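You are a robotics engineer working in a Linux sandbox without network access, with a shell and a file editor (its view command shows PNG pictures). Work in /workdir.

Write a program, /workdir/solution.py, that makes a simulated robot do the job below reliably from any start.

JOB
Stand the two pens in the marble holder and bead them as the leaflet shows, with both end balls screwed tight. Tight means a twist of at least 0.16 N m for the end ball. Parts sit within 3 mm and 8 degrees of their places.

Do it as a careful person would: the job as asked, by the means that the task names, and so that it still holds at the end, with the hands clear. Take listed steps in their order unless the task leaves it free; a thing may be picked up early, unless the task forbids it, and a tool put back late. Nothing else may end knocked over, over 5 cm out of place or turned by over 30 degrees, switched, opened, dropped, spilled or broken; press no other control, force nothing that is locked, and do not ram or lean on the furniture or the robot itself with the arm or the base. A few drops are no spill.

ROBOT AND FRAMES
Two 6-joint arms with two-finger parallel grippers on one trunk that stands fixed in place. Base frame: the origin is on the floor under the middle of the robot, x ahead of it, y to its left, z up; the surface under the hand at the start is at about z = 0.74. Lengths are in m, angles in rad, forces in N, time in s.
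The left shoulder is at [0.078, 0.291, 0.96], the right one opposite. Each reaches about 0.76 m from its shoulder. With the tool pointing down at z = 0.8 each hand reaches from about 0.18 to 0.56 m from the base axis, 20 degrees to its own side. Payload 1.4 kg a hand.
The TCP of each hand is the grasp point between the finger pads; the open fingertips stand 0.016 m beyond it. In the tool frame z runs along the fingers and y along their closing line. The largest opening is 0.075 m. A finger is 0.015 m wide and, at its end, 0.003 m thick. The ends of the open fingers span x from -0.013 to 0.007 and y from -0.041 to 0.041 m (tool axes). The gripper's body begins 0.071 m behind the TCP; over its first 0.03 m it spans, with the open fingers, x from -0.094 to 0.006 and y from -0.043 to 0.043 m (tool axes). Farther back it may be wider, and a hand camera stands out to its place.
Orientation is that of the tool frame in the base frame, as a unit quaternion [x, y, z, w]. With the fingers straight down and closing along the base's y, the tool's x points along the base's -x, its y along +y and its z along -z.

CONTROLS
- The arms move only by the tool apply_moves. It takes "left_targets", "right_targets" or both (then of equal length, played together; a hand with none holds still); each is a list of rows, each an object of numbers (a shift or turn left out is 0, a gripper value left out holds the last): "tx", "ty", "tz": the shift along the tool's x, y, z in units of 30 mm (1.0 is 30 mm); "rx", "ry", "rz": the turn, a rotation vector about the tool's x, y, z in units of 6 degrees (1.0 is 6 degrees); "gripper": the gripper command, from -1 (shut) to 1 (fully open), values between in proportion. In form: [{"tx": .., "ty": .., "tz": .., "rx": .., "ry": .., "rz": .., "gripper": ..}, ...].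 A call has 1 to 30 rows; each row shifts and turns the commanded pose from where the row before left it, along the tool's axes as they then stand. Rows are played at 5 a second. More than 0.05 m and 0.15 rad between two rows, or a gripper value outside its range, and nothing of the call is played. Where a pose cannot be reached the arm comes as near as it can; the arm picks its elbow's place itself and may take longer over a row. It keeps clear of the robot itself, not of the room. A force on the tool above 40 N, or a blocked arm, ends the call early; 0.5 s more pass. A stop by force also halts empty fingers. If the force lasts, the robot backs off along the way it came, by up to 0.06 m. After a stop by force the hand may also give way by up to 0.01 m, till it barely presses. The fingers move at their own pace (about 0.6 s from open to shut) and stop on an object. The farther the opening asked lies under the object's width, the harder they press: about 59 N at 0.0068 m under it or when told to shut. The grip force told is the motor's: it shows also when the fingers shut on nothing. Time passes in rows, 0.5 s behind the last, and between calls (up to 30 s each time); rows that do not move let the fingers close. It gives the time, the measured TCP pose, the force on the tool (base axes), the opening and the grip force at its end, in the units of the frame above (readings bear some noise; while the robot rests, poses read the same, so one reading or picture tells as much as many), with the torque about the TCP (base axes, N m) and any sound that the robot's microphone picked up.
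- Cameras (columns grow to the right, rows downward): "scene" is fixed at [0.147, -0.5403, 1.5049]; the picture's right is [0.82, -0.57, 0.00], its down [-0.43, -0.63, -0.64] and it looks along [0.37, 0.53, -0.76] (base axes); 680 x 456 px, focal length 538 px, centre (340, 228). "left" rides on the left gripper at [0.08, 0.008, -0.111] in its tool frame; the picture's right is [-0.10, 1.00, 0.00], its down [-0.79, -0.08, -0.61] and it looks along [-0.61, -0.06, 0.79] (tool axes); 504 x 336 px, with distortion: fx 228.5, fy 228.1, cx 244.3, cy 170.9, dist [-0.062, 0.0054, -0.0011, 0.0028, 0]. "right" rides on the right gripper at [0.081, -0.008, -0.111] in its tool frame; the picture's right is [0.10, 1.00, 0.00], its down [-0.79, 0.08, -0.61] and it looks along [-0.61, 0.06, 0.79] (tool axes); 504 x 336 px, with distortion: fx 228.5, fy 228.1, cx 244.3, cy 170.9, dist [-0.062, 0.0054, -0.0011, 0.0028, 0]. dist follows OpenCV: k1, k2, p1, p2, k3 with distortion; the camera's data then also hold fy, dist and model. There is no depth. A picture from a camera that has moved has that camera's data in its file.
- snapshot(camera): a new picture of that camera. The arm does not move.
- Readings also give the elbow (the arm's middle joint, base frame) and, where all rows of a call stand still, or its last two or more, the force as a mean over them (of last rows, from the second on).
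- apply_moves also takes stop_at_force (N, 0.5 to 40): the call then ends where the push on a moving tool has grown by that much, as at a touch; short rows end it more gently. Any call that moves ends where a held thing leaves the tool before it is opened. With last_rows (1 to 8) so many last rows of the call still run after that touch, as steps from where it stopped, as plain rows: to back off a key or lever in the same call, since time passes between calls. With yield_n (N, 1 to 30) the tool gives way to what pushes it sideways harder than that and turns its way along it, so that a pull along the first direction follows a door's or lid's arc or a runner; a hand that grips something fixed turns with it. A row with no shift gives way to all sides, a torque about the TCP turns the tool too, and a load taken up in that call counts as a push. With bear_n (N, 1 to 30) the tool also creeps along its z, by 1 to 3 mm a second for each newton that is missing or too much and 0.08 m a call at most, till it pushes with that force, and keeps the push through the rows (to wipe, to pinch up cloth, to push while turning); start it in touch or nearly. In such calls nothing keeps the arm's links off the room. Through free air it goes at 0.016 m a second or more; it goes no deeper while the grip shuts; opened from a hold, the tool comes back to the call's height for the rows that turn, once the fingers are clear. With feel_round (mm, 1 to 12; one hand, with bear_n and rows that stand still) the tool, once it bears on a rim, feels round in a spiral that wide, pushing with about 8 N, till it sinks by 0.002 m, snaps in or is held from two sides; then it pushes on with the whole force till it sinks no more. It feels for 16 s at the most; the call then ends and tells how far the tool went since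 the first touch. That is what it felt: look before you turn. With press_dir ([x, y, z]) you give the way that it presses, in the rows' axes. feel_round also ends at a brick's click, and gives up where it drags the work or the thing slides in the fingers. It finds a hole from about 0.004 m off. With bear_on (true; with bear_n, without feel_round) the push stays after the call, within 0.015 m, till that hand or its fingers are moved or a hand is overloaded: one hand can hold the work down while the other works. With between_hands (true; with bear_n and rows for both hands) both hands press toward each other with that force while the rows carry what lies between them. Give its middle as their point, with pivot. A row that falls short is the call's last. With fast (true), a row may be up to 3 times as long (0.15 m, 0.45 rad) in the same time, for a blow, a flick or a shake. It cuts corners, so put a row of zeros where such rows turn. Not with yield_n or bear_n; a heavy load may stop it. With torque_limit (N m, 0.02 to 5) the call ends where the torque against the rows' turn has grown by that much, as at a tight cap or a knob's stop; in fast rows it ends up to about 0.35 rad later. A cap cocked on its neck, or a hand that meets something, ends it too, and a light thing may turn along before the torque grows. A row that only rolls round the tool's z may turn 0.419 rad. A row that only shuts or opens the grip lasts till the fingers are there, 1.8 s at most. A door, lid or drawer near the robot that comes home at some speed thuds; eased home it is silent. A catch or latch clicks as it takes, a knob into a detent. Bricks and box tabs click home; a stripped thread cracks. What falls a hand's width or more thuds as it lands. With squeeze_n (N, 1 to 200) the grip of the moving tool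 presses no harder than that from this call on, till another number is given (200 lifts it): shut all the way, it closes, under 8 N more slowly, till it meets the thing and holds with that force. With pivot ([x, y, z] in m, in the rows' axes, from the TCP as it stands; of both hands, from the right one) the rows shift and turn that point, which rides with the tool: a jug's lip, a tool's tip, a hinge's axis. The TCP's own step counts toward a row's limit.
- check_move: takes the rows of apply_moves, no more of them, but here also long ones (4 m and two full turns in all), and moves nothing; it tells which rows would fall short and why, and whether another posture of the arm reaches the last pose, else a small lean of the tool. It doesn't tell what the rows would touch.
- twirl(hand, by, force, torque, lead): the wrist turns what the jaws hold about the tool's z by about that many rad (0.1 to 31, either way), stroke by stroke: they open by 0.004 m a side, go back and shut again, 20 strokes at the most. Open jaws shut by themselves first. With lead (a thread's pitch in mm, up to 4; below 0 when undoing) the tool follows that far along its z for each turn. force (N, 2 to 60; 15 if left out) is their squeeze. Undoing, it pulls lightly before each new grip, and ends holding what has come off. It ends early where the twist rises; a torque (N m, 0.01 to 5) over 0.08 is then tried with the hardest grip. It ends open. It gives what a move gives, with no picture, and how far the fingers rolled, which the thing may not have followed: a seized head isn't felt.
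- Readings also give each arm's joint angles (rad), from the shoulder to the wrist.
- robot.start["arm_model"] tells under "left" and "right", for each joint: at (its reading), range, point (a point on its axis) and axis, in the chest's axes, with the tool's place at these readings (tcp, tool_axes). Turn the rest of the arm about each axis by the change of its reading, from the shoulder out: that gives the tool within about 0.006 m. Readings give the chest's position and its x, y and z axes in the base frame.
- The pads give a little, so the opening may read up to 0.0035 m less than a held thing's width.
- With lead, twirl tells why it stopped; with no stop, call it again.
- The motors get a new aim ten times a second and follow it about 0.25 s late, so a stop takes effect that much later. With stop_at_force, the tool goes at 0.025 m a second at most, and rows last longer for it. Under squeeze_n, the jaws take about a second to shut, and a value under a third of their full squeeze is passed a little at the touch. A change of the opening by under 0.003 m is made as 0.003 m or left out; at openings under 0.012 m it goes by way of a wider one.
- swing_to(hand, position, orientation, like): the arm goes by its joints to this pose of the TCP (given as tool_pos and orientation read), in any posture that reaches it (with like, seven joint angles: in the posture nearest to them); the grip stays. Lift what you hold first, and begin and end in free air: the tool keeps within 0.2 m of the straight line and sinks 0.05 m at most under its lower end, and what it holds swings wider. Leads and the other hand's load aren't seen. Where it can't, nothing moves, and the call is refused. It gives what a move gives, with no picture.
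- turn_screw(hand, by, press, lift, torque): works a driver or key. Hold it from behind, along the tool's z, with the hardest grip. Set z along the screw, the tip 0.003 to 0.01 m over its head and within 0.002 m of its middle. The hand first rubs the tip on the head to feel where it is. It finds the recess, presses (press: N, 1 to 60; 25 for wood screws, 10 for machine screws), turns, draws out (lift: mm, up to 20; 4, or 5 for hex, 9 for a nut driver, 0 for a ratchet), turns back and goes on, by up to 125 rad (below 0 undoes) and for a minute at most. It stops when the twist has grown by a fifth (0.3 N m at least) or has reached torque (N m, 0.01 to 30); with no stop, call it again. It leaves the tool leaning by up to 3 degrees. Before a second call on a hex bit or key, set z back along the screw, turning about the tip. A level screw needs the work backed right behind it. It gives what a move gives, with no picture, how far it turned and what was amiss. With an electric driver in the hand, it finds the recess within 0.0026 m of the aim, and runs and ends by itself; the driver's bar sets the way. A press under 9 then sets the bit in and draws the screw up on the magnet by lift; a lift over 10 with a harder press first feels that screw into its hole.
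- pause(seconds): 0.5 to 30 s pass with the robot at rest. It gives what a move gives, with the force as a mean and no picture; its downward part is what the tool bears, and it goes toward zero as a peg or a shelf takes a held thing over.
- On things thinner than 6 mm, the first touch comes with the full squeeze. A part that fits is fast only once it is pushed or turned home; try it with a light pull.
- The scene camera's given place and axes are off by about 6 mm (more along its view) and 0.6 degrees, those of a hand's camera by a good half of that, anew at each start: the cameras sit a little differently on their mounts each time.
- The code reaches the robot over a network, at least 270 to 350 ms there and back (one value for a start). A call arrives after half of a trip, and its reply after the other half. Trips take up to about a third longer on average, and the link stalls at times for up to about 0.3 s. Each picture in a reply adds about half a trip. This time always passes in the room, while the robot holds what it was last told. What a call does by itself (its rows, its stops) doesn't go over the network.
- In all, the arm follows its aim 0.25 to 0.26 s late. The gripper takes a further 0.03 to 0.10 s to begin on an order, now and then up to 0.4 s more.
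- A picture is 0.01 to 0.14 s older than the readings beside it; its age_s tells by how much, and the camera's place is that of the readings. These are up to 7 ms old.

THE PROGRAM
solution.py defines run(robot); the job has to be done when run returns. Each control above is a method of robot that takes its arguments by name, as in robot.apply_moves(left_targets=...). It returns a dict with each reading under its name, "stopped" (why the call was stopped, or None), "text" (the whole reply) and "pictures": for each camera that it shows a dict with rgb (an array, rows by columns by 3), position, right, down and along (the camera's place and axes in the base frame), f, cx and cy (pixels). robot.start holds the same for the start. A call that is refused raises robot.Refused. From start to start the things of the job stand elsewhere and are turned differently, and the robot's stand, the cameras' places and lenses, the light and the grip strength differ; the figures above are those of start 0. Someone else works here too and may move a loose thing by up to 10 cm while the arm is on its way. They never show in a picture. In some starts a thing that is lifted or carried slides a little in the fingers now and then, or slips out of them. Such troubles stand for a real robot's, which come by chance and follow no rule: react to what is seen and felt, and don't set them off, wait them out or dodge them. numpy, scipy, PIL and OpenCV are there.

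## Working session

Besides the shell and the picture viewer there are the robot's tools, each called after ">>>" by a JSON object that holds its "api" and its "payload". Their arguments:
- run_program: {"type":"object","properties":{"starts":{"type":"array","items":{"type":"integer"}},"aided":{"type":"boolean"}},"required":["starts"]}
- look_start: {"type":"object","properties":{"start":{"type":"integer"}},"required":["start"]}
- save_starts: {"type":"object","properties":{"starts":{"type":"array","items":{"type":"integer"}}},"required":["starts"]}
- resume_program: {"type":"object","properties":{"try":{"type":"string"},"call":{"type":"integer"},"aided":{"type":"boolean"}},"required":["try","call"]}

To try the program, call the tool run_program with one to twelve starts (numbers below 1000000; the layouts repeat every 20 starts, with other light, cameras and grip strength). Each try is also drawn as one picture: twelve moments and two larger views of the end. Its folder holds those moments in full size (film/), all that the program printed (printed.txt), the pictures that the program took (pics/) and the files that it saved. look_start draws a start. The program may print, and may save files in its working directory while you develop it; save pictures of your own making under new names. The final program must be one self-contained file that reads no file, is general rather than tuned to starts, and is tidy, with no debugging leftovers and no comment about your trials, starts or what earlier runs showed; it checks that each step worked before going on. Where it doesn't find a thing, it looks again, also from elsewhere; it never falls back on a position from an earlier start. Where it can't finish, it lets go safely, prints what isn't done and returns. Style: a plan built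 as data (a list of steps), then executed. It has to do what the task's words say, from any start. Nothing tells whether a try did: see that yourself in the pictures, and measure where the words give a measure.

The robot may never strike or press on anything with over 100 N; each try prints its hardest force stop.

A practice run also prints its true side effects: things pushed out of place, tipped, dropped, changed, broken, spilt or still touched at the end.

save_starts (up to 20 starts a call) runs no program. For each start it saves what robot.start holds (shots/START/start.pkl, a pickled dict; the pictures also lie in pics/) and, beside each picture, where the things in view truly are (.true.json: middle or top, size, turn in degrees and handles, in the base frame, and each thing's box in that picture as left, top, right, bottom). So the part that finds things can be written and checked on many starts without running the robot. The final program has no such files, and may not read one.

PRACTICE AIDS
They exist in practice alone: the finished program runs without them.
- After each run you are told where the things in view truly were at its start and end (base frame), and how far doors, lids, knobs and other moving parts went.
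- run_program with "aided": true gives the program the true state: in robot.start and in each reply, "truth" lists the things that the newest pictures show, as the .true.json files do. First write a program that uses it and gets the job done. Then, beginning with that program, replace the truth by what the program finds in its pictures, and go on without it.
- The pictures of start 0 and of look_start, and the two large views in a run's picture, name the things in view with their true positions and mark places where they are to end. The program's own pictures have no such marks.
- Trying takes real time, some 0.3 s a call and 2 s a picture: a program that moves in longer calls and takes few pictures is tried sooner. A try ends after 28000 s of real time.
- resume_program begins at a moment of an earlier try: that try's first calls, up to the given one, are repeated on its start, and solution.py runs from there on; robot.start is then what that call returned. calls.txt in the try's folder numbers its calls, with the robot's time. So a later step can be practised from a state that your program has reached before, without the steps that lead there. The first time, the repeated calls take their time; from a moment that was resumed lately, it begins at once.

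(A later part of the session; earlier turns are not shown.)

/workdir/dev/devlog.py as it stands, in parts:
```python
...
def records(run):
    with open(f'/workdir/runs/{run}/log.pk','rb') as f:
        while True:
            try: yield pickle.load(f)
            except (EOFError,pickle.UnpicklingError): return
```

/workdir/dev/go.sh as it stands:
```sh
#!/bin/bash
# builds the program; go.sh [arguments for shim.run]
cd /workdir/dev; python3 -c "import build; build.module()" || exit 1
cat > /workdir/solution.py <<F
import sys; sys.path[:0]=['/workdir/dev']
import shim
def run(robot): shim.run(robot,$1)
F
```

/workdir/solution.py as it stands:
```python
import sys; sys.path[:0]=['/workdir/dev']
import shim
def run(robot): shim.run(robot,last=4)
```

```bash
cd /workdir; cat src/p7_hands.py; cat dev/ck.py dev/pics.py dev/devlog.py dev/build.py
```

```text
# ----------------------------------------------------------------------------------------------
# Handling
# ----------------------------------------------------------------------------------------------

GENTLE, FULL = 25, 200
GAP, STAND_OFF = 0.008, 0.05
TIGHT, THREAD_TURNS = 0.13, 6.0


class Aim:
    """Where in the plane a tool has to be, from a first guess and from offsets seen sideways."""

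    def __init__(self, guess):
        self.matrix = np.eye(3) / 0.003**2
        self.vector = self.matrix @ guess

    def add(self, direction, point):
        """Along this direction, the tool has to be level with the point."""
        weight = np.outer(direction, direction) / 0.0004**2
        self.matrix, self.vector = self.matrix + weight, self.vector + weight @ point

    @property
    def point(self):
        return np.linalg.solve(self.matrix, self.vector)

    def trials(self, step):
        """The best point, then others beside it, first along the direction that is least sure."""
        unsure = np.r_[np.linalg.eigh(self.matrix[:2, :2])[1][:, 0], 0]
        return [self.point + step * way for way in (0, unsure, -unsure)]


class Hands(Observer):
    """The skills: picking up, putting down, standing a pen, threading and screwing."""

    def __init__(self, robot):
        super().__init__(robot)
        self.held = self.grasp = None

    def hold(self, thing, grasp):
        """Note what a hand holds now, as balls in its tool frame."""
        self.held, self.grasp = thing, grasp
        if isinstance(thing, Pen):
            along = np.linspace(PEN_TIP + 0.004, ROD_END, 14)[:, None] - PEN_GRIP
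            grasp.arm.load = np.c_[grasp.spot + along * thing.axis @ grasp.axes, [0.006] * len(along)]
        else:
            grasp.arm.load = np.r_[grasp.spot, thing.kind.foot][None]

    def held_pose(self):
        """Where the gripped spot is now, and the axis of the held thing."""
        tcp, axes = self.grasp.arm.pose()
        return tcp + axes @ self.grasp.spot, axes @ self.grasp.axes.T @ self.held.axis

    def release(self):
        self.last_seen = self.held_pose()[0]
        self.motion.grip(self.grasp.arm, self.grasp.opening)
        self.held, self.grasp.arm.load = None, np.zeros((0, 4))

    def check_grip(self):
        """Raise if the thing is not between the fingers, or has slipped out."""
        width, arm = 2 * ROD_RADIUS if isinstance(self.held, Pen) else self.held.kind.width, self.grasp.arm
        if not max(width - 0.006, 0.0012) < arm.width < width + 0.002:
            name, width = self.held.name, arm.width
            self.release()
            raise Trouble(f"the {arm.name} hand does not hold the {name}: it is {1000 * width:.1f} mm open")

    def lift(self, arm, height):
        point = arm.pose()[0]
        self.motion.slide(arm, point + min(0.015, height) * UP, touch=25)
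        self.motion.slide(arm, point + height * UP, pace=STEADY)

    def descend(self, arm, point, axes, touch, pace=SLOW):
        """Go down to a pose, or till something is touched. Gives how far above it the tool ends."""
        self.motion.slide(arm, point, axes, pace, touch)
        return (arm.pose()[0] - point)[2]

    def reach_for(self, grasp, sighted):
        """Bring the open hand round a lying thing. sighted(view) gives the spot to grip, or None."""
        arm, motion, point = grasp.arm, self.motion, sighted(None)
        self.park(motion.other(arm))
        self.go(arm, arm.joints_for(grasp.tool_at(point) + HOVER * UP, grasp.axes)[0])
        motion.grip(arm, grasp.opening)
        seen = 0
        for height in (HOVER, NEAR):
            motion.slide(arm, grasp.tool_at(point) + height * UP, grasp.axes)
            found = sighted(self.snap(arm))
            point, seen = (point, seen) if found is None else (found, seen + 1)
        if not seen:
            raise Trouble("the part is no longer where it was")
        motion.settle(arm, grasp.tool_at(point) + NEAR * UP, 0.001)
        if self.descend(arm, grasp.tool_at(point), grasp.axes, 12) > 0.003:
            raise Trouble("the fingers met something on the way down")
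        motion.settle(arm, grasp.tool_at(point), 0.0008)
        tcp, axes = arm.pose()
        return replace(grasp, axes=axes, spot=(point - tcp) @ axes * [1, 0, 1])

    def reach_for_bead(self, bead, grasp):
        def sighted(view):
            if view is None:
                return bead.middle
            if self.scene.sight(view, bead, 0.005) is None:
                return None
            self.calibration.adjust()
            ray = view.axes @ bead.mark.sightings[-1][1]
            return view.eye + ray * dot(ray, bead.middle - view.eye)

        return self.reach_for(grasp, sighted)

    def pick_bead(self, bead, grasp):
        grasp = self.reach_for_bead(bead, grasp)
        self.motion.grip(grasp.arm, 0, GENTLE)
        self.scene.beads.remove(bead)
        self.hold(bead, grasp)
        self.lift(grasp.arm, HOVER)
        self.check_grip()
        note("picked", bead.name, grasp.arm.name, grasp.spot * 1e3, grasp.arm.width * 1e3)

    def pick_pen(self, pen, grasp):
        views = []

        def sighted(view):
            views.extend([view] if view else [])
            if view and self.scene.fit_pen(pen, views, 0.001) < 0.2:
                return None
            return pen.at(PEN_GRIP)

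        grasp = self.reach_for(grasp, sighted)
        self.motion.grip(grasp.arm, 0, FULL)
        del self.scene.pens[pen.name]
        self.hold(pen, grasp)
        self.lift(grasp.arm, HOVER)
        self.check_grip()
        note("picked", pen.name, grasp.arm.name, grasp.spot * 1e3, grasp.arm.width * 1e3)

    def put_down(self, axes, place):
        """Set the held thing down, with the gripped spot at about this place."""
        arm, thing = self.grasp.arm, self.held
        point = place - axes @ self.grasp.spot
        self.park(self.motion.other(arm))
        self.go(arm, arm.joints_for(point + HOVER * UP, axes)[0], STEADY)
        self.check_grip()
        self.motion.slide(arm, point + 0.008 * UP, axes)
        self.descend(arm, point - 0.002 * UP, axes, 5, CREEP)
        middle, axis = self.held_pose()
        self.release()
        self.lift(arm, HOVER)
        if isinstance(thing, Pen):
            self.scene.pens[thing.name] = Pen(thing.name, middle - PEN_GRIP * axis, axis)
        else:
            self.scene.add_bead(thing.name, middle)

    def line_up(self, axes, guess, watch, offset, tolerance):
        """Move the held thing over its target by what both cameras show.

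        offset(view) tells how far across the view the target lies from it, or gives None.
        """
        arm, aim = self.grasp.arm, Aim(guess)
        self.motion.slide(arm, guess, axes)
        for _ in range(3):
            self.motion.settle(arm, aim.point, 0.001)
            tcp, seen = arm.pose()[0], 0
            for camera in watch:
                view = self.snap(camera)
                shift = offset(view)
                if shift is not None:
                    side = sideways(view, self.held_pose()[0])
                    aim.add(side, tcp + shift * side)
                    seen += 1
            if not seen:
                raise Trouble("the target is not where it was")
            note("line up", (aim.point - guess) * 1e3, (aim.point - tcp) * 1e3)
            if norm((aim.point - tcp)[:2]) < tolerance:
                break
        return aim

    def take_positions(self, target, axes, post):
        """Bring the held thing high over its target, check the holder, and post the other hand."""
        arm, other = self.grasp.arm, self.motion.other(self.grasp.arm)
        self.park(other)
        self.go(arm, arm.joints_for(target - axes @ self.grasp.spot, axes)[0], STEADY)
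        self.check_grip()
        path = None if post is None else self.motion.route(other, post, self.obstacles())
        if path is None:
            return [arm]
        self.motion.follow(other, path, FAST)
        self.open_wide(other)
        return [arm, other]

    def bring_pen_over(self, side):
        """Hold the pen upright over a hole, whichever way it has turned in the fingers."""
        arm, hole = self.grasp.arm, self.scene.hole(side)
        for _ in range(3):
            attitudes = upright_attitudes(self.grasp.axes, self.held.axis)
            load, arm.load = arm.load, arm.load[:0]
            costs = self.planner.insertion_costs(arm, side, attitudes, self.grasp.spot)
            arm.load = load
            axes, post = self.planner.watched(self.grasp, attitudes, costs, hole + (PEN_HANG + GAP) * UP,
                                              hole + 0.03 * UP, pen_rating)
            watch = self.take_positions(hole + (PEN_HANG + 0.03) * UP, axes, post)
            axis, fit = fit_held_pen(self.snap(watch[-1]), self.held.name, *self.held_pose(), arm.pose()[1][:, 1])
            note("held pen", axis, fit)
            if fit < 0.2:
                raise Trouble(f"the {self.held.name} pen cannot be made out in the hand")
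            self.hold(replace(self.held, axis=axis), replace(self.grasp, axes=arm.pose()[1]))
            if axis[2] > np.cos(0.05):
                return axes, watch
        raise Trouble(f"the {self.held.name} pen keeps turning in the fingers")

    def insert_pen(self, side):
        """Stand the held pen in a hole."""
        axes, watch = self.bring_pen_over(side)
        scene, pen, grasp, arm, length = self.scene, self.held, self.grasp, self.grasp.arm, PEN_HANG

        def offset(view):
            spot, axis = self.held_pose()
            shift, fit = fit_lean(view, Pen(pen.name, spot - PEN_GRIP * axis, axis), PEN_TIP, [], 0.012)
            pose = scene.track_holder([view])
            note("pen", view.arm.name, shift * 1e3, fit)
            if pose is None or fit < 0.2:
                return None
            hole = np.r_[pose[:2], 0] + side * HOLE_OFFSET * level(pose[2])
            return dot(hole - spot + length * axis, sideways(view, spot)) - shift

        guess = scene.hole(side) + GAP * UP + length * pen.axis - axes @ grasp.spot
        for point in self.line_up(axes, guess, watch[1:], offset, 0.002).trials(0.004):
            self.motion.settle(arm, point, 0.001)
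            short = self.descend(arm, point - (GAP + HOLDER_TOP - STANDING - PEN_TIP) * pen.axis, axes, 10)
            note("inserted", short * 1e3, arm.force)
            self.check_grip()
            if short < 0.015:
                break
            self.lift(arm, point[2] - arm.pose()[0][2])
        else:
            raise Trouble(f"the {pen.name} pen does not go into its hole")
        self.release()
        scene.pens[pen.name] = Pen(pen.name, pen.middle, pen.axis, side)
        scene.set_holder(scene.holder_pose())
        self.motion.slide(arm, arm.pose()[0] - 0.035 * axes[:, 2])

    def slip_on(self, pen):
        """Lower the held bead or end ball onto a pen's rod and let it go."""
        scene, name, grasp, arm = self.scene, self.held.name, self.grasp, self.grasp.arm
        attitudes = upright_attitudes(grasp.axes, self.held.axis)
        costs = self.planner.threading_costs(arm, pen, name, attitudes, grasp.spot)
        above = pen.at(ROD_END) + (KINDS[name].foot + GAP) * UP
        axes, post = self.planner.watched(grasp, attitudes, costs, above, above - 0.025 * UP, bead_rating)
        watch = self.take_positions(above + 0.02 * UP, axes, post)

        def offset(view):
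            middle = fit_bead(view, name, *self.held_pose(), 0.004, arm)
            shift, fit = fit_lean(view, pen, ROD_END, scene.screens(pen), 0.007)
            note("rod", view.arm.name, shift * 1e3, fit)
            if middle is None or fit < 0.2:
                return None
            return dot(pen.at(ROD_END) - middle, sideways(view, middle)) + shift

        for point in self.line_up(axes, above - axes @ grasp.spot, watch, offset, 0.0006).trials(0.002):
            self.motion.settle(arm, point - 0.005 * UP, 0.0004)
            note("before", (arm.pose()[0] - point) * 1e3)
            depth = pen.lowering(name) + 0.003 * (name == "end ball")
            short = self.descend(arm, point - (GAP + depth) * UP, axes, 7)
            note("lowered", short * 1e3, arm.force, (arm.pose()[0] - point) * 1e3)
            self.check_grip()
            if self.ball_is_on(pen, watch[-1]) if name == "end ball" else short < depth - 0.007:
                break
            self.lift(arm, point[2] - arm.pose()[0][2])
        else:
            raise Trouble(f"the {name} does not go onto the rod")
        self.release()
        pen.beads.append(name)
        self.lift(arm, max(above[2] + 0.02 - arm.pose()[0][2], 0.03))
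        return watch[-1]

    def ball_is_on(self, pen, camera):
        """Whether the held end ball has sunk over the rod's end, as told by its height over the beads."""
        view, below = self.snap(camera), pen.at(pen.seats()[-1])
        ball = fit_bead(view, "end ball", *self.held_pose(), 0.004, self.grasp.arm)
        bead = fit_bead(view, pen.beads[-1], below, UP, 0.005)
        if ball is None or bead is None:
            return self.held_pose()[0][2] < pen.at(BALL_LOOSE)[2] + 0.0025
        toward = unit(view.eye - below)
        rise = (ball - bead - dot(ball - bead, toward) * toward)[2] / (1 - toward[2]**2)
        note("ball", (rise - BALL_LOOSE + pen.seats()[-1]) * 1e3, (self.held_pose()[0] - pen.at(BALL_LOOSE)) * 1e3)
        return rise < BALL_LOOSE - pen.seats()[-1] + 0.0025

    def sight_ball(self, ball, arm):
        """Tie the calibration to an end ball on its pen, as this arm's camera sees it now."""
        view = self.snap(arm)
        found = fit_bead(view, ball.name, ball.middle, UP, 0.006)
        if found is not None:
            ball.mark.sightings.append((view, view.ray_to(found), 0.2))
            self.calibration.adjust()
        return found is not None

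    def survey_ball(self, pen, plan, place):
        """Look at a pen's end ball from along the stroke, ending above the stroke's beginning."""
        ball, arm, seen = Bead("end ball", self.scene.new_mark(place)), plan.turner, 0
        for heading in plan.headings[[-1, len(plan.headings) // 2, 0]]:
            axes = attitude(heading, plan.pitch)
            self.go(arm, arm.joints_for(ball.middle - axes @ BALL_SPOT + 0.028 * UP, axes)[0])
            seen += self.sight_ball(ball, arm)
        if seen < 2:
            raise Trouble(f"the {pen.name} pen's end ball is not where it was")
        note("ball at", ball.middle * 1e3, (ball.middle - place) * 1e3)
        return ball

    def hold_barrel(self, pen, plan, ball):
        grasp, arm, motion = plan.hold, plan.hold.arm, self.motion
        along = barrel_grip(np.arccos(-grasp.axes[2, 2]))
        leaning = replace(pen, axis=unit(ball.middle - self.scene.hole(pen.hole)))
        leaning.middle = ball.middle - BALL_LOOSE * leaning.axis
        point = grasp.tool_at(leaning.at(along))
        self.go(arm, arm.joints_for(point - 0.045 * grasp.axes[:, 2], grasp.axes)[0])
        motion.grip(arm, grasp.opening)
        motion.slide(arm, point - 0.02 * grasp.axes[:, 2], grasp.axes)
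        view = self.snap(arm)
        shift, fit = fit_lean(view, leaning, along, [self.scene.holder], 0.006)
        note("barrel", shift * 1e3, fit)
        if fit < 0.2:
            raise Trouble(f"the {pen.name} pen is not where it was")
        point = point + shift * sideways(view, pen.middle)
        motion.slide(arm, point, grasp.axes, touch=12)
        motion.settle(arm, point)
        motion.grip(arm, 0, FULL)
        note("holding", arm.width * 1e3, arm.force)
        if abs(arm.width - 2 * BARREL_RADIUS) > 0.0025:
            raise Trouble(f"the {arm.name} hand missed the {pen.name} pen's barrel")

    def stroke(self, plan, middle, headings, pace):
        """Swing the turning hand round the ball's axis. Gives the twist that it then reads."""
        arm, axes = plan.turner, attitude(headings, plan.pitch)
        path = arm.joints_for(middle - axes @ BALL_SPOT, axes)[0]
        self.motion.follow(arm, path[1:], pace, start=path[0])
        return (arm.torque - np.cross(arm.pose()[1] @ BALL_SPOT, arm.force))[2]

    def screw_down(self, pen, plan):
        """Hold a pen's barrel and turn its end ball, stroke by stroke, till the fingers slip on it."""
        arm, motion, headings = plan.turner, self.motion, plan.headings
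        self.park(plan.hold.arm)
        ball = self.survey_ball(pen, plan, pen.at(BALL_LOOSE))
        self.hold_barrel(pen, plan, ball)
        motion.grip(arm, BALL_OPENING)
        top = self.survey_ball(pen, plan, ball.middle).middle
        axes = attitude(headings[0], plan.pitch)
        motion.slide(arm, top - axes @ BALL_SPOT, axes, touch=12)
        free = self.stroke(plan, top, headings, STEADY)
        turns = tight = 0
        while tight < 2:
            if turns > THREAD_TURNS + 4:
                raise Trouble(f"the {pen.name} pen's end ball does not get tight")
            middle = top - (BALL_LOOSE - BALL_TIGHT) * min(turns / THREAD_TURNS, 1) * UP
            self.stroke(plan, middle, headings[::-1], FAST)
            motion.settle(arm, middle - axes @ BALL_SPOT, 0.0008)
            firm = turns > THREAD_TURNS - 1
            motion.grip(arm, 0, FULL if firm else GENTLE)
            width = arm.width
            twist = self.stroke(plan, middle, headings, STEADY) - free
            note("stroke", turns, twist, free, width * 1e3, arm.width * 1e3, arm.force, plan.hold.arm.torque[2])
            motion.grip(arm, BALL_OPENING)
            if abs(width - KINDS["end ball"].width + 0.001) > 0.003:
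                raise Trouble(f"the {arm.name} hand missed the {pen.name} pen's end ball")
            turns += np.ptp(headings) / (2 * np.pi)
            tight = tight + 1 if firm and twist > TIGHT else 0
        self.lift(arm, 0.03)
        self.let_go_of_barrel(plan.hold.arm)

    def let_go_of_barrel(self, arm):
        self.motion.grip(arm, BARREL_OPENING)
        point, axes = arm.pose()
        self.motion.slide(arm, point - 0.045 * axes[:, 2])
from sv import *
import prog
from shim import fmt
prog.note=lambda *w:print('  ',*map(fmt,w))
def checkpoint(run,step):
    run=os.path.basename(glob.glob('/workdir/runs/'+run+'*')[0])
    return pickle.load(open(f'/workdir/runs/{run}/step{step:02d}.pk','rb'))
"pics.py out cols scale run:call[,call..] ...: montage of logged snapshots, turned upright"
import sys,cv2; from mont import mont; from devlog import records
import numpy as np,glob,os
ims=[];lab=[]
for a in sys.argv[4:]:
    run,calls=a.split(':'); run=os.path.basename(glob.glob('/workdir/runs/'+run+'*')[0]); calls=[int(c) for c in calls.split(',')]
    first=int(open(f'/workdir/runs/{run}/notes.txt').readline().split()[0])
    for i,(n,k,r) in enumerate(records(run)):
        if i+first in calls and n=='snapshot': ims.append(np.ascontiguousarray(r['pictures'][k['camera']]['rgb'][::-1,::-1,::-1])); lab.append(f"{run} {i+first} {k['camera']}")
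mont(ims,int(sys.argv[2]),'/workdir/tmp/'+sys.argv[1],float(sys.argv[3]),lab)
import pickle,os
class Logged:
    "records every call for offline replay"
    def __init__(s,robot):
        s._r=robot; s.start=robot.start; s.Refused=robot.Refused; s._f=open('log.pk','wb'); s.n=0; s.clock=0; s.last=robot.start; s._put(('start',{},robot.start))
    def _put(s,x): pickle.dump(x,s._f); s._f.flush()
    def __getattr__(s,name):
        def f(**k):
            s.n+=1
            try: r=getattr(s._r,name)(**k)
            except s._r.Refused as e: s._put((name,k,str(e))); raise
            s._put((name,k,r))
            s.clock=r.get('clock',s.clock)
            if 'truth' in r: s.truth=r['truth']
            return r
        return f
def records(run):
    with open(f'/workdir/runs/{run}/log.pk','rb') as f:
        while True:
            try: yield pickle.load(f)
            except (EOFError,pickle.UnpicklingError): return
import glob
def source(): return ''.join(open(f).read() for f in sorted(glob.glob('/workdir/src/p*.py')))
def module():
    import sys,importlib
    s=source(); p='/workdir/dev/prog.py'
    try: same=open(p).read()==s
    except OSError: same=False
    if not same: open(p,'w').write(s)
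    return importlib.import_module('prog')
```

```bash
cd /workdir; ls runs | tail -12; grep -n CHECKPOINT runs/037_start9/notes.txt; tail -32 runs/037_start9/notes.txt; ls runs/037_start9; df -h /workdir | tail -1; du -sh runs
```

```text
033_start15
033_start9
034_start0
034_start12
035_start12
035_start3
036_start12
036_start15
036_start9
037_start12
037_start15
037_start9
1:0 0 CHECKPOINT 0 cpu 0
19:44 75 CHECKPOINT 1 cpu 21
36:73 154 CHECKPOINT 2 cpu 22
48:102 211 CHECKPOINT 3 cpu 24
66:136 266 CHECKPOINT 4 cpu 26
102 211 STEP thread gold pink round
108 226 examined pink round [0.35 0.276 0.748] [0 0 1] 0.176 2
119 241 picked pink round left [-0.3 -0 11.8] 16.4
119 241 watched 0.331 0 -29.9
124 254 bead pink round left 1 0.662 0.969 [-0.202 0.262 -0.344]
124 254 rod left 0.888 0.414
125 254 bead pink round right 0.594 0.59 1 [0.869 0.156 -0.247]
125 254 rod right -0.24 0.438
125 254 line up [-0.7 1.4 0] [-0.3 1.5 0.3]
128 257 bead pink round left 1 0.671 1 [-0.264 0.168 -0.343]
128 257 rod left 2.02 0.412
129 257 bead pink round right 0.594 0.578 1 [0.379 0.048 0]
129 257 rod right -0.617 0.435
129 257 line up [-0.4 1.9 0] [0.537 -0.092 0.461]
131 260 before [0.2 -0.3 -4.9]
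132 262 lowered -0.0674 [0.7 0 1] [-0.1 -0 -36.1]
136 266 bead pink round right 1 0.496 0.938 [1.9 0.2 -0.4]
136 266 CHECKPOINT 4 cpu 26
136 266 STEP thread gold white disc
142 280 examined white disc [0.316 0.222 0.759] [0 0 1] 0.17 2
155 303 picked white disc left [-0.1 -0 11.2] 15.7
155 303 watched 0.331 0 -29.9
161 316 bead white disc left 1 0.45 0.656 [0.705 0.885 0.124]
161 316 rod left 1.01 0.397
162 316 bead white disc right 0.531 0.402 0 [-5 -1.4 3.3]
162 316 rod right -0.797 0.413
162 316 line up [-0.042 -0.065 0] [-0.319 0.137 -0.499]
163 318 before [-0 -0.4 -4.8]
164 320 lowered -1.24 [0 0.8 1.1] [0.1 0.2 -37.2]
168 325 bead white disc right 1 0.445 1 [0.894 0.032 -0.763]
168 325 PRINT Both pens stand beaded in the holder, with their end balls tight.
170 333 END cpu 27
calls.txt
film
film.png
log.pk
notes.txt
pics
printed.txt
solution.py
step00.pk
step01.pk
step02.pk
step03.pk
step04.pk
/dev/vda        252G  3.3G   78G   5% /
1.6G	runs
```

```bash
cd /workdir; dev/go.sh "resume=('037_start9',4),last=99"; sed -n 134,139p runs/037_start9/calls.txt
```

```text
134 264.8 s apply_moves
135 266.2 s apply_moves
136 266.6 s snapshot
137 271.2 s apply_moves
138 274.0 s apply_moves
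139 275.4 s apply_moves
```

>>> {"api": "resume_program", "payload": {"try": "037_start9", "call": 136, "aided": true}}

```text
start 9: the program ran to its end; ended at 796 s after 308 calls; force stops 0; side effects: pn bead13 is still touched; picture: runs/038_start9/film.png
truly, at the start (base frame, m): marble pen holder middle [0.381, 0.04, 0.768], turned -77.0 degrees; beadable pen middle [0.238, -0.005, 0.758], turned -175.0 degrees; round bead middle [0.331, -0.297, 0.748], turned -131.0 degrees; disc bead middle [0.325, 0.218, 0.759], turned -90.0 degrees; melon bead middle [0.194, -0.133, 0.748], turned -151.0 degrees; disc bead middle [0.264, -0.163, 0.759], turned -90.0 degrees; round bead middle [0.36, 0.27, 0.748], turned -108.0 degrees; beadable pen middle [0.291, -0.001, 0.758], turned 5.0 degrees; round bead middle [0.438, 0.184, 0.758], turned -54.0 degrees; hexagon bead middle [0.195, -0.047, 0.748], turned -151.0 degrees; barrel bead middle [0.221, 0.138, 0.748], turned -94.0 degrees; hexagon bead middle [0.402, -0.096, 0.748], turned 161.0 degrees; end ball middle [0.424, 0.259, 0.749], turned -52.0 degrees; end ball middle [0.462, 0.058, 0.749], turned 151.0 degrees; pen rest middle [0.262, 0.026, 0.747], turned -86.0 degrees; spare bead middle [0.265, 0.162, 0.763], turned -90.0 degrees
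truly, at the end (base frame, m): marble pen holder middle [0.381, 0.04, 0.768], turned -77.0 degrees; beadable pen middle [0.373, 0.075, 0.827], turned 2.0 degrees; round bead middle [0.373, 0.076, 0.892], turned -11.0 degrees; disc bead middle [0.373, 0.075, 0.856], turned -12.0 degrees; melon bead middle [0.374, 0.075, 0.868], turned -92.0 degrees; disc bead middle [0.374, 0.075, 0.88], turned -40.0 degrees; round bead middle [0.374, 0.075, 0.844], turned -38.0 degrees; beadable pen middle [0.389, 0.005, 0.827], turned -20.0 degrees; round bead middle [0.388, 0.006, 0.844], turned 25.0 degrees; hexagon bead middle [0.388, 0.005, 0.86], turned -83.0 degrees; barrel bead middle [0.389, 0.005, 0.876], turned -5.0 degrees; hexagon bead middle [0.285, 0.401, 1.039], turned -127.0 degrees; end ball middle [0.424, 0.259, 0.749], turned -52.0 degrees; end ball middle [0.462, 0.058, 0.749], turned 151.0 degrees; letter tile middle [0.278, -0.49, 0.769], turned -90.0 degrees; letter tile middle [0.232, -0.49, 0.769], turned -90.0 degrees
Trouble: the orange hexagon does not go onto the rod
Not done: thread the orange hexagon on the purple pen; set an end ball on the gold pen; sc
```

```bash
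cd /workdir; cat runs/038_start9/notes.txt | cut -c1-150
```

```text
136 0 CHECKPOINT 4 cpu 0
136 0 STEP thread gold white disc
142 280 examined white disc [0.316 0.222 0.759] [0 0 1] 0.17 2
154 301 picked white disc left [-0.3 -0 10.1] 15.7
154 301 watched 0.332 0 -30.2
158 313 bead white disc left 1 0.461 0.719 [0.038 0.194 -0.082]
158 313 rod left 0.672 0.416
159 313 bead white disc right 0.5 0.425 1 [1.3 0.1 0.1]
159 313 rod right -0.857 0.415
159 313 line up [-0.609 0.947 0] [-0.602 0.833 -0.211]
161 315 bead white disc left 1 0.476 0.719 [0.496 0.86 -0.055]
161 315 rod left 1.13 0.417
162 315 bead white disc right 0.5 0.445 1 [0.765 0.158 -0.271]
162 315 rod right -0.737 0.416
162 315 line up [-0.342 0.579 0] [-0.127 -0.128 -0.132]
168 322 before [0.1 0.3 -5.3]
169 324 lowered 1.58 [1.6 -3.2 1.6] [-0.3 -0.2 -34.4]
173 328 bead white disc right 1 0.471 1 [0.248 0.005 -0.245]
173 328 CHECKPOINT 5 cpu 2
173 328 STEP thread gold green melon
180 347 examined green melon [0.189 -0.131 0.748] [0 0 1] 0.157 2
194 371 picked green melon left [-1.6 -0 10.4] 18.6
194 371 watched 0.484 0.00437 70.1
199 385 bead green melon left 1 0.597 1 [-0.384 -0.16 -0.109]
199 385 rod left 0.619 0.239
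200 385 bead green melon right 0.531 0.55 1 [0.1 -0 -1.2]
200 385 rod right 1.83 0.464
200 385 line up [0.5 1.8 0] [-0 1.6 -1]
203 388 bead green melon left 1 0.599 1 [-0.384 -0.089 -0.087]
203 388 rod left 3.24 0.222
204 388 bead green melon right 0.531 0.556 1 [0.011 -0.726 -0.774]
204 388 rod right 1.74 0.466
204 388 line up [-0.8 2.2 0] [-1.5 1.2 0.2]
207 391 bead green melon left 1 0.593 1 [-0.457 -0.086 -0.097]
207 391 rod left 1.69 0.252
208 391 bead green melon right 0.531 0.549 1 [0.02 -0.674 -0.872]
208 391 rod right 1.77 0.465
208 391 line up [-0.6 2.3 0] [-0.769 0.23 0.049]
214 398 before [-0.2 -0.5 -5.6]
215 400 lowered 0.801 [0.8 -0.4 1.9] [0.5 0.2 -35.2]
219 405 bead green melon right 1 0.51 1 [-0.1 1.6 -0.6]
219 405 CHECKPOINT 6 cpu 4
219 405 STEP thread gold white disc
226 424 examined white disc [0.261 -0.16 0.759] [0 0 1] 0.113 2
239 450 picked white disc left [-0.3 0 9.1] 15.6
239 450 watched 0.33 0 -90
244 461 bead white disc left 1 0.402 1 [0.373 -0.202 0.206]
244 461 rod left 1.13 0.535
245 461 bead white disc right 0.469 0.626 1 [1.4 -1.2 -1.9]
245 461 rod right 1.37 0.503
245 461 line up [0.9 4.6 0] [1.3 5.1 -0.5]
248 464 bead white disc left 1 0.419 1 [0.334 -0.248 0.26]
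248 464 rod left 1.06 0.548
249 464 bead white disc right 0.438 0.616 0.857 [1.8 -1.7 -2]
249 464 rod right 1.37 0.501
249 464 line up [0.9 5.1 0] [-0.1 -0.1 1.2]
252 468 before [-0.3 0.2 -5.3]
253 470 lowered 1.58 [0.6 -1.1 1.4] [0 0.4 -34.4]
257 475 bead white disc right 1 0.472 0.656 [0.288 -0.372 -0.248]
257 475 CHECKPOINT 7 cpu 6
257 475 STEP thread gold pink round
262 487 examined pink round [0.329 -0.293 0.748] [0 0 1] 0.155 2
272 507 picked pink round right [0.7 0 11.7] 16.6
272 507 watched 0.176 0 30.2
281 526 bead pink round right 1 0.574 0.656 [-0.095 -0.288 -0.396]
281 526 rod right 0.115 0.453
282 526 bead pink round left 0.562 0.657 0.625 [-0.516 0.048 -0.369]
282 526 rod left 0.288 0.513
282 526 line up [0.88 0.943 0] [1.2 1.4 0.8]
284 528 bead pink round right 1 0.565 0.594 [-0.102 -0.204 -0.334]
284 528 rod right -0.187 0.453
285 528 bead pink round left 0.562 0.658 0.875 [-0.361 0.073 0.464]
285 528 rod left 0.516 0.51
285 528 line up [0.884 0.723 0] [-0 -0 -1.2]
291 535 before [-0 0.1 -5]
292 537 lowered 2.41 [1.1 -0.2 1.2] [-1.5 -0.2 -26.6]
296 541 bead pink round left 1 0.654 1 [0.465 -0.06 0]
296 541 CHECKPOINT 8 cpu 8
296 541 STEP thread purple teal round
301 553 examined teal round [0.431 0.189 0.758] [0 0 1] 0.166 2
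313 572 picked teal round left [-0.1 0 11] 16.5
313 572 watched 0.33 0 -30
319 586 bead teal round left 1 0.705 0.938 [0.059 0.182 -0.055]
319 586 rod left 0.144 0.446
320 586 bead teal round right 0.562 0.664 1 [1.3 0 0.6]
320 586 rod right -1.24 0.428
320 586 line up [-0.007 -0.046 0] [0.4 -0.3 -1.2]
321 588 before [-0.1 0.2 -5.2]
322 590 lowered 1.5 [0.5 0.6 1.3] [-0.3 -0.2 -34.5]
326 594 bead teal round right 1 0.71 1 [1.4 0.1 -0.5]
326 594 CHECKPOINT 9 cpu 10
326 594 STEP thread purple yellow hexagon
333 613 examined yellow hexagon [0.189 -0.044 0.748] [0 0 1] 0.159 2
345 636 picked yellow hexagon left [-2.3 -0 11.3] 18.6
345 636 watched 0.491 0.0205 69.8
348 643 bead yellow hexagon left 1 0.664 1 [-0.185 -0.644 -0.102]
348 643 rod left 7.12 0.388
348 643 line up [-6.1 3.9 0] [-6.4 4.1 -1.7]
351 646 bead yellow hexagon left 1 0.681 1 [-0.185 -0.644 -0.102]
351 646 rod left -7.38 0.58
351 646 line up [3.1 5 0] [8.4 1.5 0.8]
353 648 bead yellow hexagon left 1 0.661 1 [-0.111 -0.46 -0.071]
353 648 rod left -6.84 0.483
353 648 line up [2.3 -0.5 0] [-0.4 -5.6 -0.8]
354 649 before [0.1 0.2 -5.1]
355 651 lowered 0.201 [-5.5 2.3 0.8] [-0.5 0.7 -35.8]
359 656 bead yellow hexagon left 1 0.631 0.906 [0.5 -1.5 -0.1]
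359 656 CHECKPOINT 10 cpu 11
359 656 STEP thread purple brown barrel
364 667 examined brown barrel [0.211 0.141 0.748] [0 0 1] 0.155 2
376 686 picked brown barrel left [0.9 0 11] 14.7
376 686 watched 0.0494 0 -30.2
380 699 bead brown barrel left 1 0.62 0.438 [0.128 0.05 0.263]
380 699 rod left -0.216 0.629
381 699 bead brown barrel right 0.562 0.592 1 [1.8 0.3 1.6]
381 699 rod right -1.48 0.47
381 699 line up [-0.274 -0.339 0] [-0.263 -0.154 -0.574]
387 706 before [0.1 0 -5.4]
388 708 lowered 0.339 [-3.1 4.2 0.7] [-1.1 0 -35.7]
392 712 bead brown barrel right 1 0.517 1 [2 0.1 -1.3]
392 712 CHECKPOINT 11 cpu 13
392 712 STEP thread purple orange hexagon
399 732 examined orange hexagon [0.397 -0.09 0.748] [0 0 1] 0.156 2
410 749 picked orange hexagon left [0.3 -0 10.5] 18.1
410 749 watched 0.33 0 -29.8
415 758 bead orange hexagon left 1 0.681 0.562 [0.262 0.073 0.206]
415 758 rod left 0.583 0.493
416 758 bead orange hexagon right 0.562 0.685 1 [1.2 0.1 0.1]
416 758 rod right -0.672 0.535
416 758 line up [-0.575 0.776 0] [-0.252 0.201 0.047]
421 765 before [-0.1 0.2 -5.1]
422 766 lowered 21.6 [4.5 -4.5 1.8] [0.3 0.4 -7.4]
430 774 before [0.2 0.1 -5.8]
431 776 lowered 22 [0 -0.4 -1] [-0.4 0.1 -7]
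439 784 before [0.1 0.2 -5]
440 786 lowered 21.7 [4 -3.1 1.5] [0.7 -0.1 -7.3]
442 788 PRINT Trouble: the orange hexagon does not go onto the rod
442 788 PRINT Not done: thread the orange hexagon on the purple pen; set an end ball on the gold pen; screw the gold pen's e
444 796 END cpu 15
```

```bash
cd /workdir/dev; cat > t30.py <<'E'
import sys,numpy as np
from devlog import records
run=sys.argv[1]; a,b=int(sys.argv[2]),int(sys.argv[3])
first=int(open(f'/workdir/runs/{run}/notes.txt').readline().split()[0])
for i,(n,k,r) in enumerate(records(run)):
    if a<=i+first<=b:
        if isinstance(r,str): print(i+first,n,r); continue
        rows=k.get('left_targets') or k.get('right_targets') or []
        print(i+first,n,k.get('camera',''),len(rows),{x:y for x,y in k.items() if 'targets' not in x},r.get('clock'),r.get('stopped'),[np.round(r.get(s+'_wrist_force',[0]),1).tolist() for s in('left','right')])
        if len(sys.argv)>4 and 'truth' in r:
            for t in r['truth']:
                if any(w in t['name'] for w in sys.argv[4].split(',')): print('     ',{x:y for x,y in t.items() if x in('name','middle','turn_degrees','turn')})
E
python3 t30.py 038_start9 415 432 | cut -c1-220; python3 - <<'E'
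import sys; sys.path[:0]=['/workdir/dev']
from devlog import records
for i,(n,k,r) in enumerate(records('038_start9')):
    if i+136 in(416,422): print(r['text'][:600]); print(r['truth'][:2]); print([(t['name'],t.get('middle')) for t in r['truth']])
E
python3 pics.py a.png 2 1.5 038:415,416
```

```text
415 snapshot left 0 {'camera': 'left'} None None [[0], [0]]
416 snapshot right 0 {'camera': 'right'} None None [[0], [0]]
417 apply_moves  1 {} 760.5 None [[4.7, -4.2, 0.8], [-1.4, -0.3, -0.7]]
418 apply_moves  1 {} 761.5 None [[-2.5, 1.4, -1.6], [-2.2, -0.8, 0.5]]
419 apply_moves  1 {} 762.5 None [[3.2, -2.6, -0.1], [-2.1, -0.5, 0.2]]
420 apply_moves  1 {} 763.5 None [[-0.9, 1.0, -0.8], [-1.7, -0.6, 0.5]]
421 apply_moves  1 {} 764.6 None [[1.8, -1.7, 1.3], [-1.0, -1.1, 0.2]]
422 apply_moves  4 {'stop_at_force': 7} 765.9 stopped in row 2 (left hand): the force on the tool changed by as much as was asked; the commanded pose now lies on the row's line, as far along as the tool got [[4.5, -4.5, 
423 apply_moves  1 {'stop_at_force': 25} 767.1 None [[-1.5, 1.1, -1.9], [0.2, -0.6, 0.3]]
424 apply_moves  1 {} 768.1 None [[-2.1, 1.5, -1.6], [-0.5, -0.2, 0.0]]
425 apply_moves  1 {} 769.2 None [[-1.4, 1.1, 0.0], [-0.1, 0.1, 1.7]]
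426 apply_moves  1 {} 770.2 None [[2.8, -3.3, 0.8], [-0.9, 0.7, 1.1]]
427 apply_moves  1 {} 771.2 None [[-3.2, 3.2, -1.1], [0.3, 0.1, 0.6]]
428 apply_moves  1 {} 772.2 None [[1.0, -0.4, 0.6], [-0.8, -0.2, 1.0]]
429 apply_moves  1 {} 773.2 None [[6.6, -5.7, 0.7], [-0.8, 0.8, 0.6]]
430 apply_moves  1 {} 774.3 None [[-2.6, 1.4, -1.3], [0.0, 0.0, 1.1]]
431 apply_moves  4 {'stop_at_force': 7} 775.5 stopped in row 2 (left hand): the force on the tool changed by as much as was asked; the commanded pose now lies on the row's line, as far along as the tool got [[0.0, -0.4, 
432 apply_moves  1 {'stop_at_force': 25} 776.6 None [[5.8, -5.2, 1.0], [-0.6, -0.2, 0.7]]
taken
[{'name': 'marble pen holder', 'centre': [0.381, 0.04, 0.768], 'size': [0.13, 0.06, 0.056], 'yaw': -77.0, 'tilt': 0, 'foot_top_z': [0.74, 0.796]}, {'name': 'beadable pen', 'centre': [0.373, 0.075, 0.827], 'size': [0.011, 0.011, 0.162], 'yaw': 2.0, 'tilt': 0, 'foot_top_z': [0.746, 0.908]}]
[('marble pen holder', None), ('beadable pen', None), ('round bead', None), ('disc bead', None), ('melon bead', None), ('disc bead', None), ('round bead', None), ('beadable pen', None), ('round bead', None), ('hexagon bead', None), ('barrel bead', None), ('hexagon bead', None), ('end ball', None), ('end ball', None), ('spare bead', None), ('pen rest', None)]
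clock: 765.9
left_tool_pos: [0.3841, 0.0029, 0.9313]
left_orientation: [0.242, 0.959, -0.052, 0.138]
left_wrist_force: [4.5, -4.5, 1.8]
left_wrist_torque: [0.06, 0.05, 0.07]
left_gripper_width: 0.0181
left_grasp_force: 26.3
left_joint angles: [0.733, 0.555, 0.0, 1.297, 0.997, 1.606, 0.232]
left_elbow: [0.178, 0.1929, 1.184]
right_tool_pos: [0.4049, -0.0556, 0.9199]
right_orientation: [0.583, -0.578, -0.398, -0.408]
right_wrist_force: [-1.2, -1.3, 0.2]
right_wrist_torque: [-0.07, 0.03, -0.01]
right_gripper_width: 0.075
right_grasp_force: 0.0
right_joint angles: [0.295, 0.304, 0.0, 2.072, 0.093,
[{'name': 'marble pen holder', 'centre': [0.381, 0.04, 0.768], 'size': [0.13, 0.06, 0.056], 'yaw': -77.0, 'tilt': 0, 'foot_top_z': [0.74, 0.796]}, {'name': 'beadable pen', 'centre': [0.373, 0.075, 0.827], 'size': [0.011, 0.011, 0.162], 'yaw': 2.0, 'tilt': 0, 'foot_top_z': [0.746, 0.908]}]
[('marble pen holder', None), ('beadable pen', None), ('round bead', None), ('disc bead', None), ('melon bead', None), ('disc bead', None), ('round bead', None), ('beadable pen', None), ('round bead', None), ('hexagon bead', None), ('barrel bead', None), ('hexagon bead', None), ('end ball', None), ('end ball', None), ('spare bead', None), ('pen rest', None)]
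```

View /workdir/tmp/a.png

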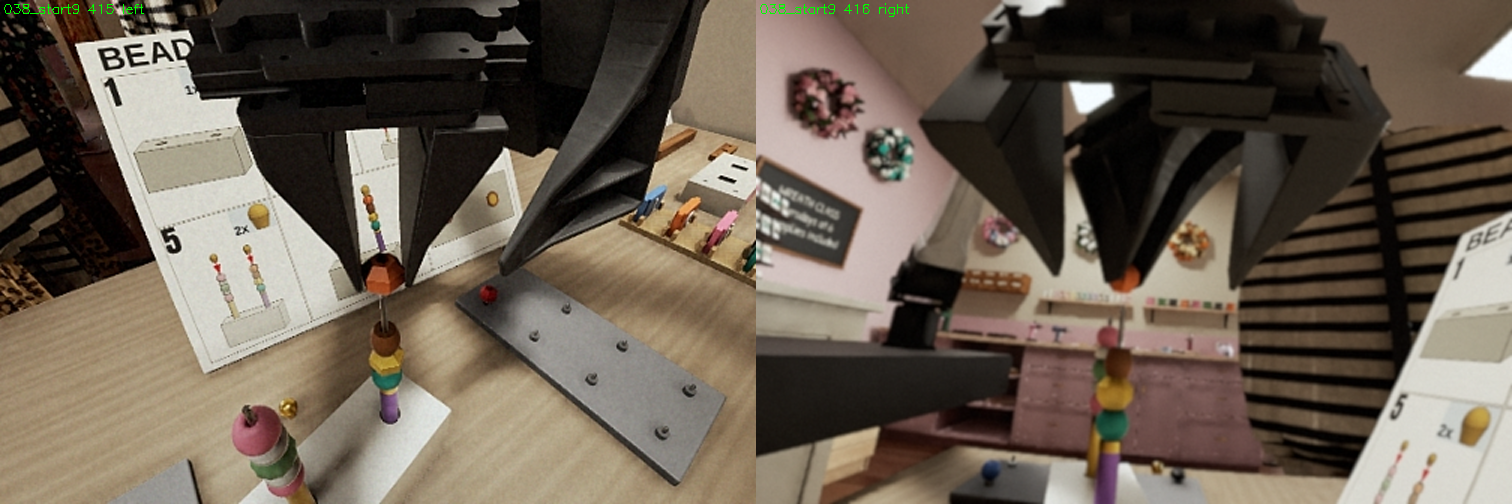

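```bash
cd /workdir/dev; python3 - <<'E'
import sys; sys.path[:0]=['/workdir/dev']
import numpy as np
from devlog import records
for i,(n,k,r) in enumerate(records('038_start9')):
    if i+136 in(405,410,415,416,421,422,430,431,439,440):
        t=r['truth']
        print(i+136,n,[(x['name'][:4],x['centre'],x['tilt'],x['foot_top_z']) for x in t if (x['name'].startswith('hexa') and x['centre'][2]>0.9) or (x['name'].startswith('beadable') and x['centre'][1]<0.03) or x['name'].startswith('barrel')], r.get('left_tool_pos'))
E
```

```text
405 snapshot [('bead', [0.389, 0.005, 0.827], 0, [0.746, 0.908]), ('barr', [0.389, 0.005, 0.876], 0, [0.868, 0.884])] None
410 apply_moves [('bead', [0.389, 0.005, 0.827], 0, [0.746, 0.908]), ('barr', [0.389, 0.005, 0.876], 0, [0.868, 0.884])] [0.3988, -0.1008, 0.8266]
415 snapshot [('bead', [0.389, 0.005, 0.827], 0, [0.746, 0.908]), ('barr', [0.389, 0.005, 0.876], 0, [0.868, 0.884]), ('hexa', [0.387, 0.006, 0.924], 0, [0.916, 0.932])] None
416 snapshot [('bead', [0.389, 0.005, 0.827], 0, [0.746, 0.908]), ('barr', [0.389, 0.005, 0.876], 0, [0.868, 0.884]), ('hexa', [0.387, 0.006, 0.924], 0, [0.916, 0.932])] None
421 apply_moves [('bead', [0.389, 0.005, 0.827], 0, [0.746, 0.908]), ('barr', [0.389, 0.005, 0.876], 0, [0.868, 0.884]), ('hexa', [0.387, 0.006, 0.918], 0, [0.91, 0.926])] [0.3837, 0.0028, 0.9335]
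422 apply_moves [('bead', [0.389, 0.005, 0.827], 0, [0.746, 0.908]), ('barr', [0.389, 0.005, 0.876], 0, [0.868, 0.884]), ('hexa', [0.387, 0.006, 0.916], 0, [0.908, 0.924])] [0.3841, 0.0029, 0.9313]
430 apply_moves [('bead', [0.389, 0.005, 0.827], 0, [0.746, 0.908]), ('barr', [0.389, 0.005, 0.876], 0, [0.868, 0.884]), ('hexa', [0.389, 0.005, 0.918], 0, [0.91, 0.926])] [0.3851, 0.0009, 0.9329]
431 apply_moves [('bead', [0.389, 0.005, 0.827], 0, [0.746, 0.908]), ('barr', [0.39, 0.005, 0.876], 0, [0.868, 0.884]), ('hexa', [0.388, 0.005, 0.917], 0, [0.909, 0.925])] [0.3844, 0.0009, 0.9317]
439 apply_moves [('bead', [0.389, 0.005, 0.827], 0, [0.746, 0.908]), ('barr', [0.389, 0.005, 0.876], 0, [0.868, 0.884]), ('hexa', [0.386, 0.008, 0.919], 0, [0.911, 0.927])] [0.3829, 0.0045, 0.9336]
440 apply_moves [('bead', [0.389, 0.005, 0.827], 0, [0.746, 0.908]), ('barr', [0.39, 0.005, 0.876], 0, [0.868, 0.884]), ('hexa', [0.387, 0.008, 0.917], 1, [0.908, 0.925])] [0.3835, 0.0041, 0.9314]
```

```bash
cd /workdir; sed -n 420,423p runs/038_start9/calls.txt; cat > solution.py <<'E'
import numpy as np
from scipy.spatial.transform import Rotation as R
def show(r,tag):
    t=r.get('truth',[])
    print(tag,r['clock'],r['stopped'],r['left_tool_pos'],r['left_wrist_force'],r['left_gripper_width'],[(x['centre'],x['tilt']) for x in t if (x['name'].startswith('hexa') and x['centre'][2]>0.89) or x['name'].startswith('barrel') or x['name'].startswith('marble')])
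def run(robot):
    r=robot.start; show(r,'start')
    down=R.from_quat(r['left_orientation']).inv().apply([0,0,-1.])
    r=robot.apply_moves(left_targets=[{}]*3,bear_n=4,feel_round=4,press_dir=down.tolist()); show(r,'feel')
    print([l for l in r['text'].split('\n') if not l.startswith(('left_','right_','chest'))])
E
```

```text
420 763.5 s apply_moves
421 764.6 s apply_moves
422 765.9 s apply_moves
423 767.1 s apply_moves
```

>>> {"api": "resume_program", "payload": {"try": "038_start9", "call": 422, "aided": true}}

```text
start 9: the program ran to its end; ended at 784 s after 1 calls; force stops 0; side effects: pn bead13 is still touched; picture: runs/039_start9/film.png
truly, at the start (base frame, m): marble pen holder middle [0.381, 0.04, 0.768], turned -77.0 degrees; beadable pen middle [0.238, -0.005, 0.758], turned -175.0 degrees; round bead middle [0.331, -0.297, 0.748], turned -131.0 degrees; disc bead middle [0.325, 0.218, 0.759], turned -90.0 degrees; melon bead middle [0.194, -0.133, 0.748], turned -151.0 degrees; disc bead middle [0.264, -0.163, 0.759], turned -90.0 degrees; round bead middle [0.36, 0.27, 0.748], turned -108.0 degrees; beadable pen middle [0.291, -0.001, 0.758], turned 5.0 degrees; round bead middle [0.438, 0.184, 0.758], turned -54.0 degrees; hexagon bead middle [0.195, -0.047, 0.748], turned -151.0 degrees; barrel bead middle [0.221, 0.138, 0.748], turned -94.0 degrees; hexagon bead middle [0.402, -0.096, 0.748], turned 161.0 degrees; end ball middle [0.424, 0.259, 0.749], turned -52.0 degrees; end ball middle [0.462, 0.058, 0.749], turned 151.0 degrees; pen rest middle [0.262, 0.026, 0.747], turned -86.0 degrees; spare bead middle [0.265, 0.162, 0.763], turned -90.0 degrees
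truly, at the end (base frame, m): marble pen holder middle [0.381, 0.04, 0.768], turned -77.0 degrees; beadable pen middle [0.373, 0.075, 0.827], turned 2.0 degrees; round bead middle [0.373, 0.076, 0.892], turned -11.0 degrees; disc bead middle [0.373, 0.075, 0.856], turned -12.0 degrees; melon bead middle [0.374, 0.075, 0.868], turned -92.0 degrees; disc bead middle [0.374, 0.075, 0.88], turned -40.0 degrees; round bead middle [0.374, 0.075, 0.844], turned -38.0 degrees; beadable pen middle [0.39, 0.005, 0.827], turned 0.0 degrees; round bead middle [0.39, 0.005, 0.844], turned 45.0 degrees; hexagon bead middle [0.391, 0.004, 0.86], turned -62.0 degrees; barrel bead middle [0.391, 0.004, 0.876], turned 16.0 degrees; hexagon bead middle [0.389, 0.005, 0.916], turned -169.0 degrees; end ball middle [0.424, 0.259, 0.749], turned -52.0 degrees; end ball middle [0.462, 0.058, 0.749], turned 151.0 degrees; spare bead middle [0.444, -0.162, 0.763], turned -90.0 degrees; pen rest middle [0.265, 0.026, 0.747], turned -85.0 degrees
start 765.9 stopped in row 2 (left hand): the force on the tool changed by as much as was asked; the commanded pose now lies on the row's line, as far along as the tool got [0.3841, 0.003, 0.9313] [4.7, -3.8, 0.8] 0.0181 [([0.381, 0.04, 0.768], 0), ([0.389, 0.005, 0.876], 0), ([0.387, 0.006, 0.916], 0)]
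feel 783.4 None [0.384, 0.0005, 0.9296] [-1.5, 3.4, 4.3] 0.0181 [([0.381, 0.04, 0.768], 0), ([0.391, 0.004, 0.876], 1), ([0.389, 0.005, 0.916], 2)]
['clock: 783.4', "left joints allow a turn about the tool's z of: [2.269, -1.745]", 'the left tool went since the first touch: [0.0006, -0.0001, -0.0002]']
```

```bash
cd /workdir/dev; python3 pics.py a.png 3 1.2 038:348,351,199,200,244,245
```

```text
(no output)
```

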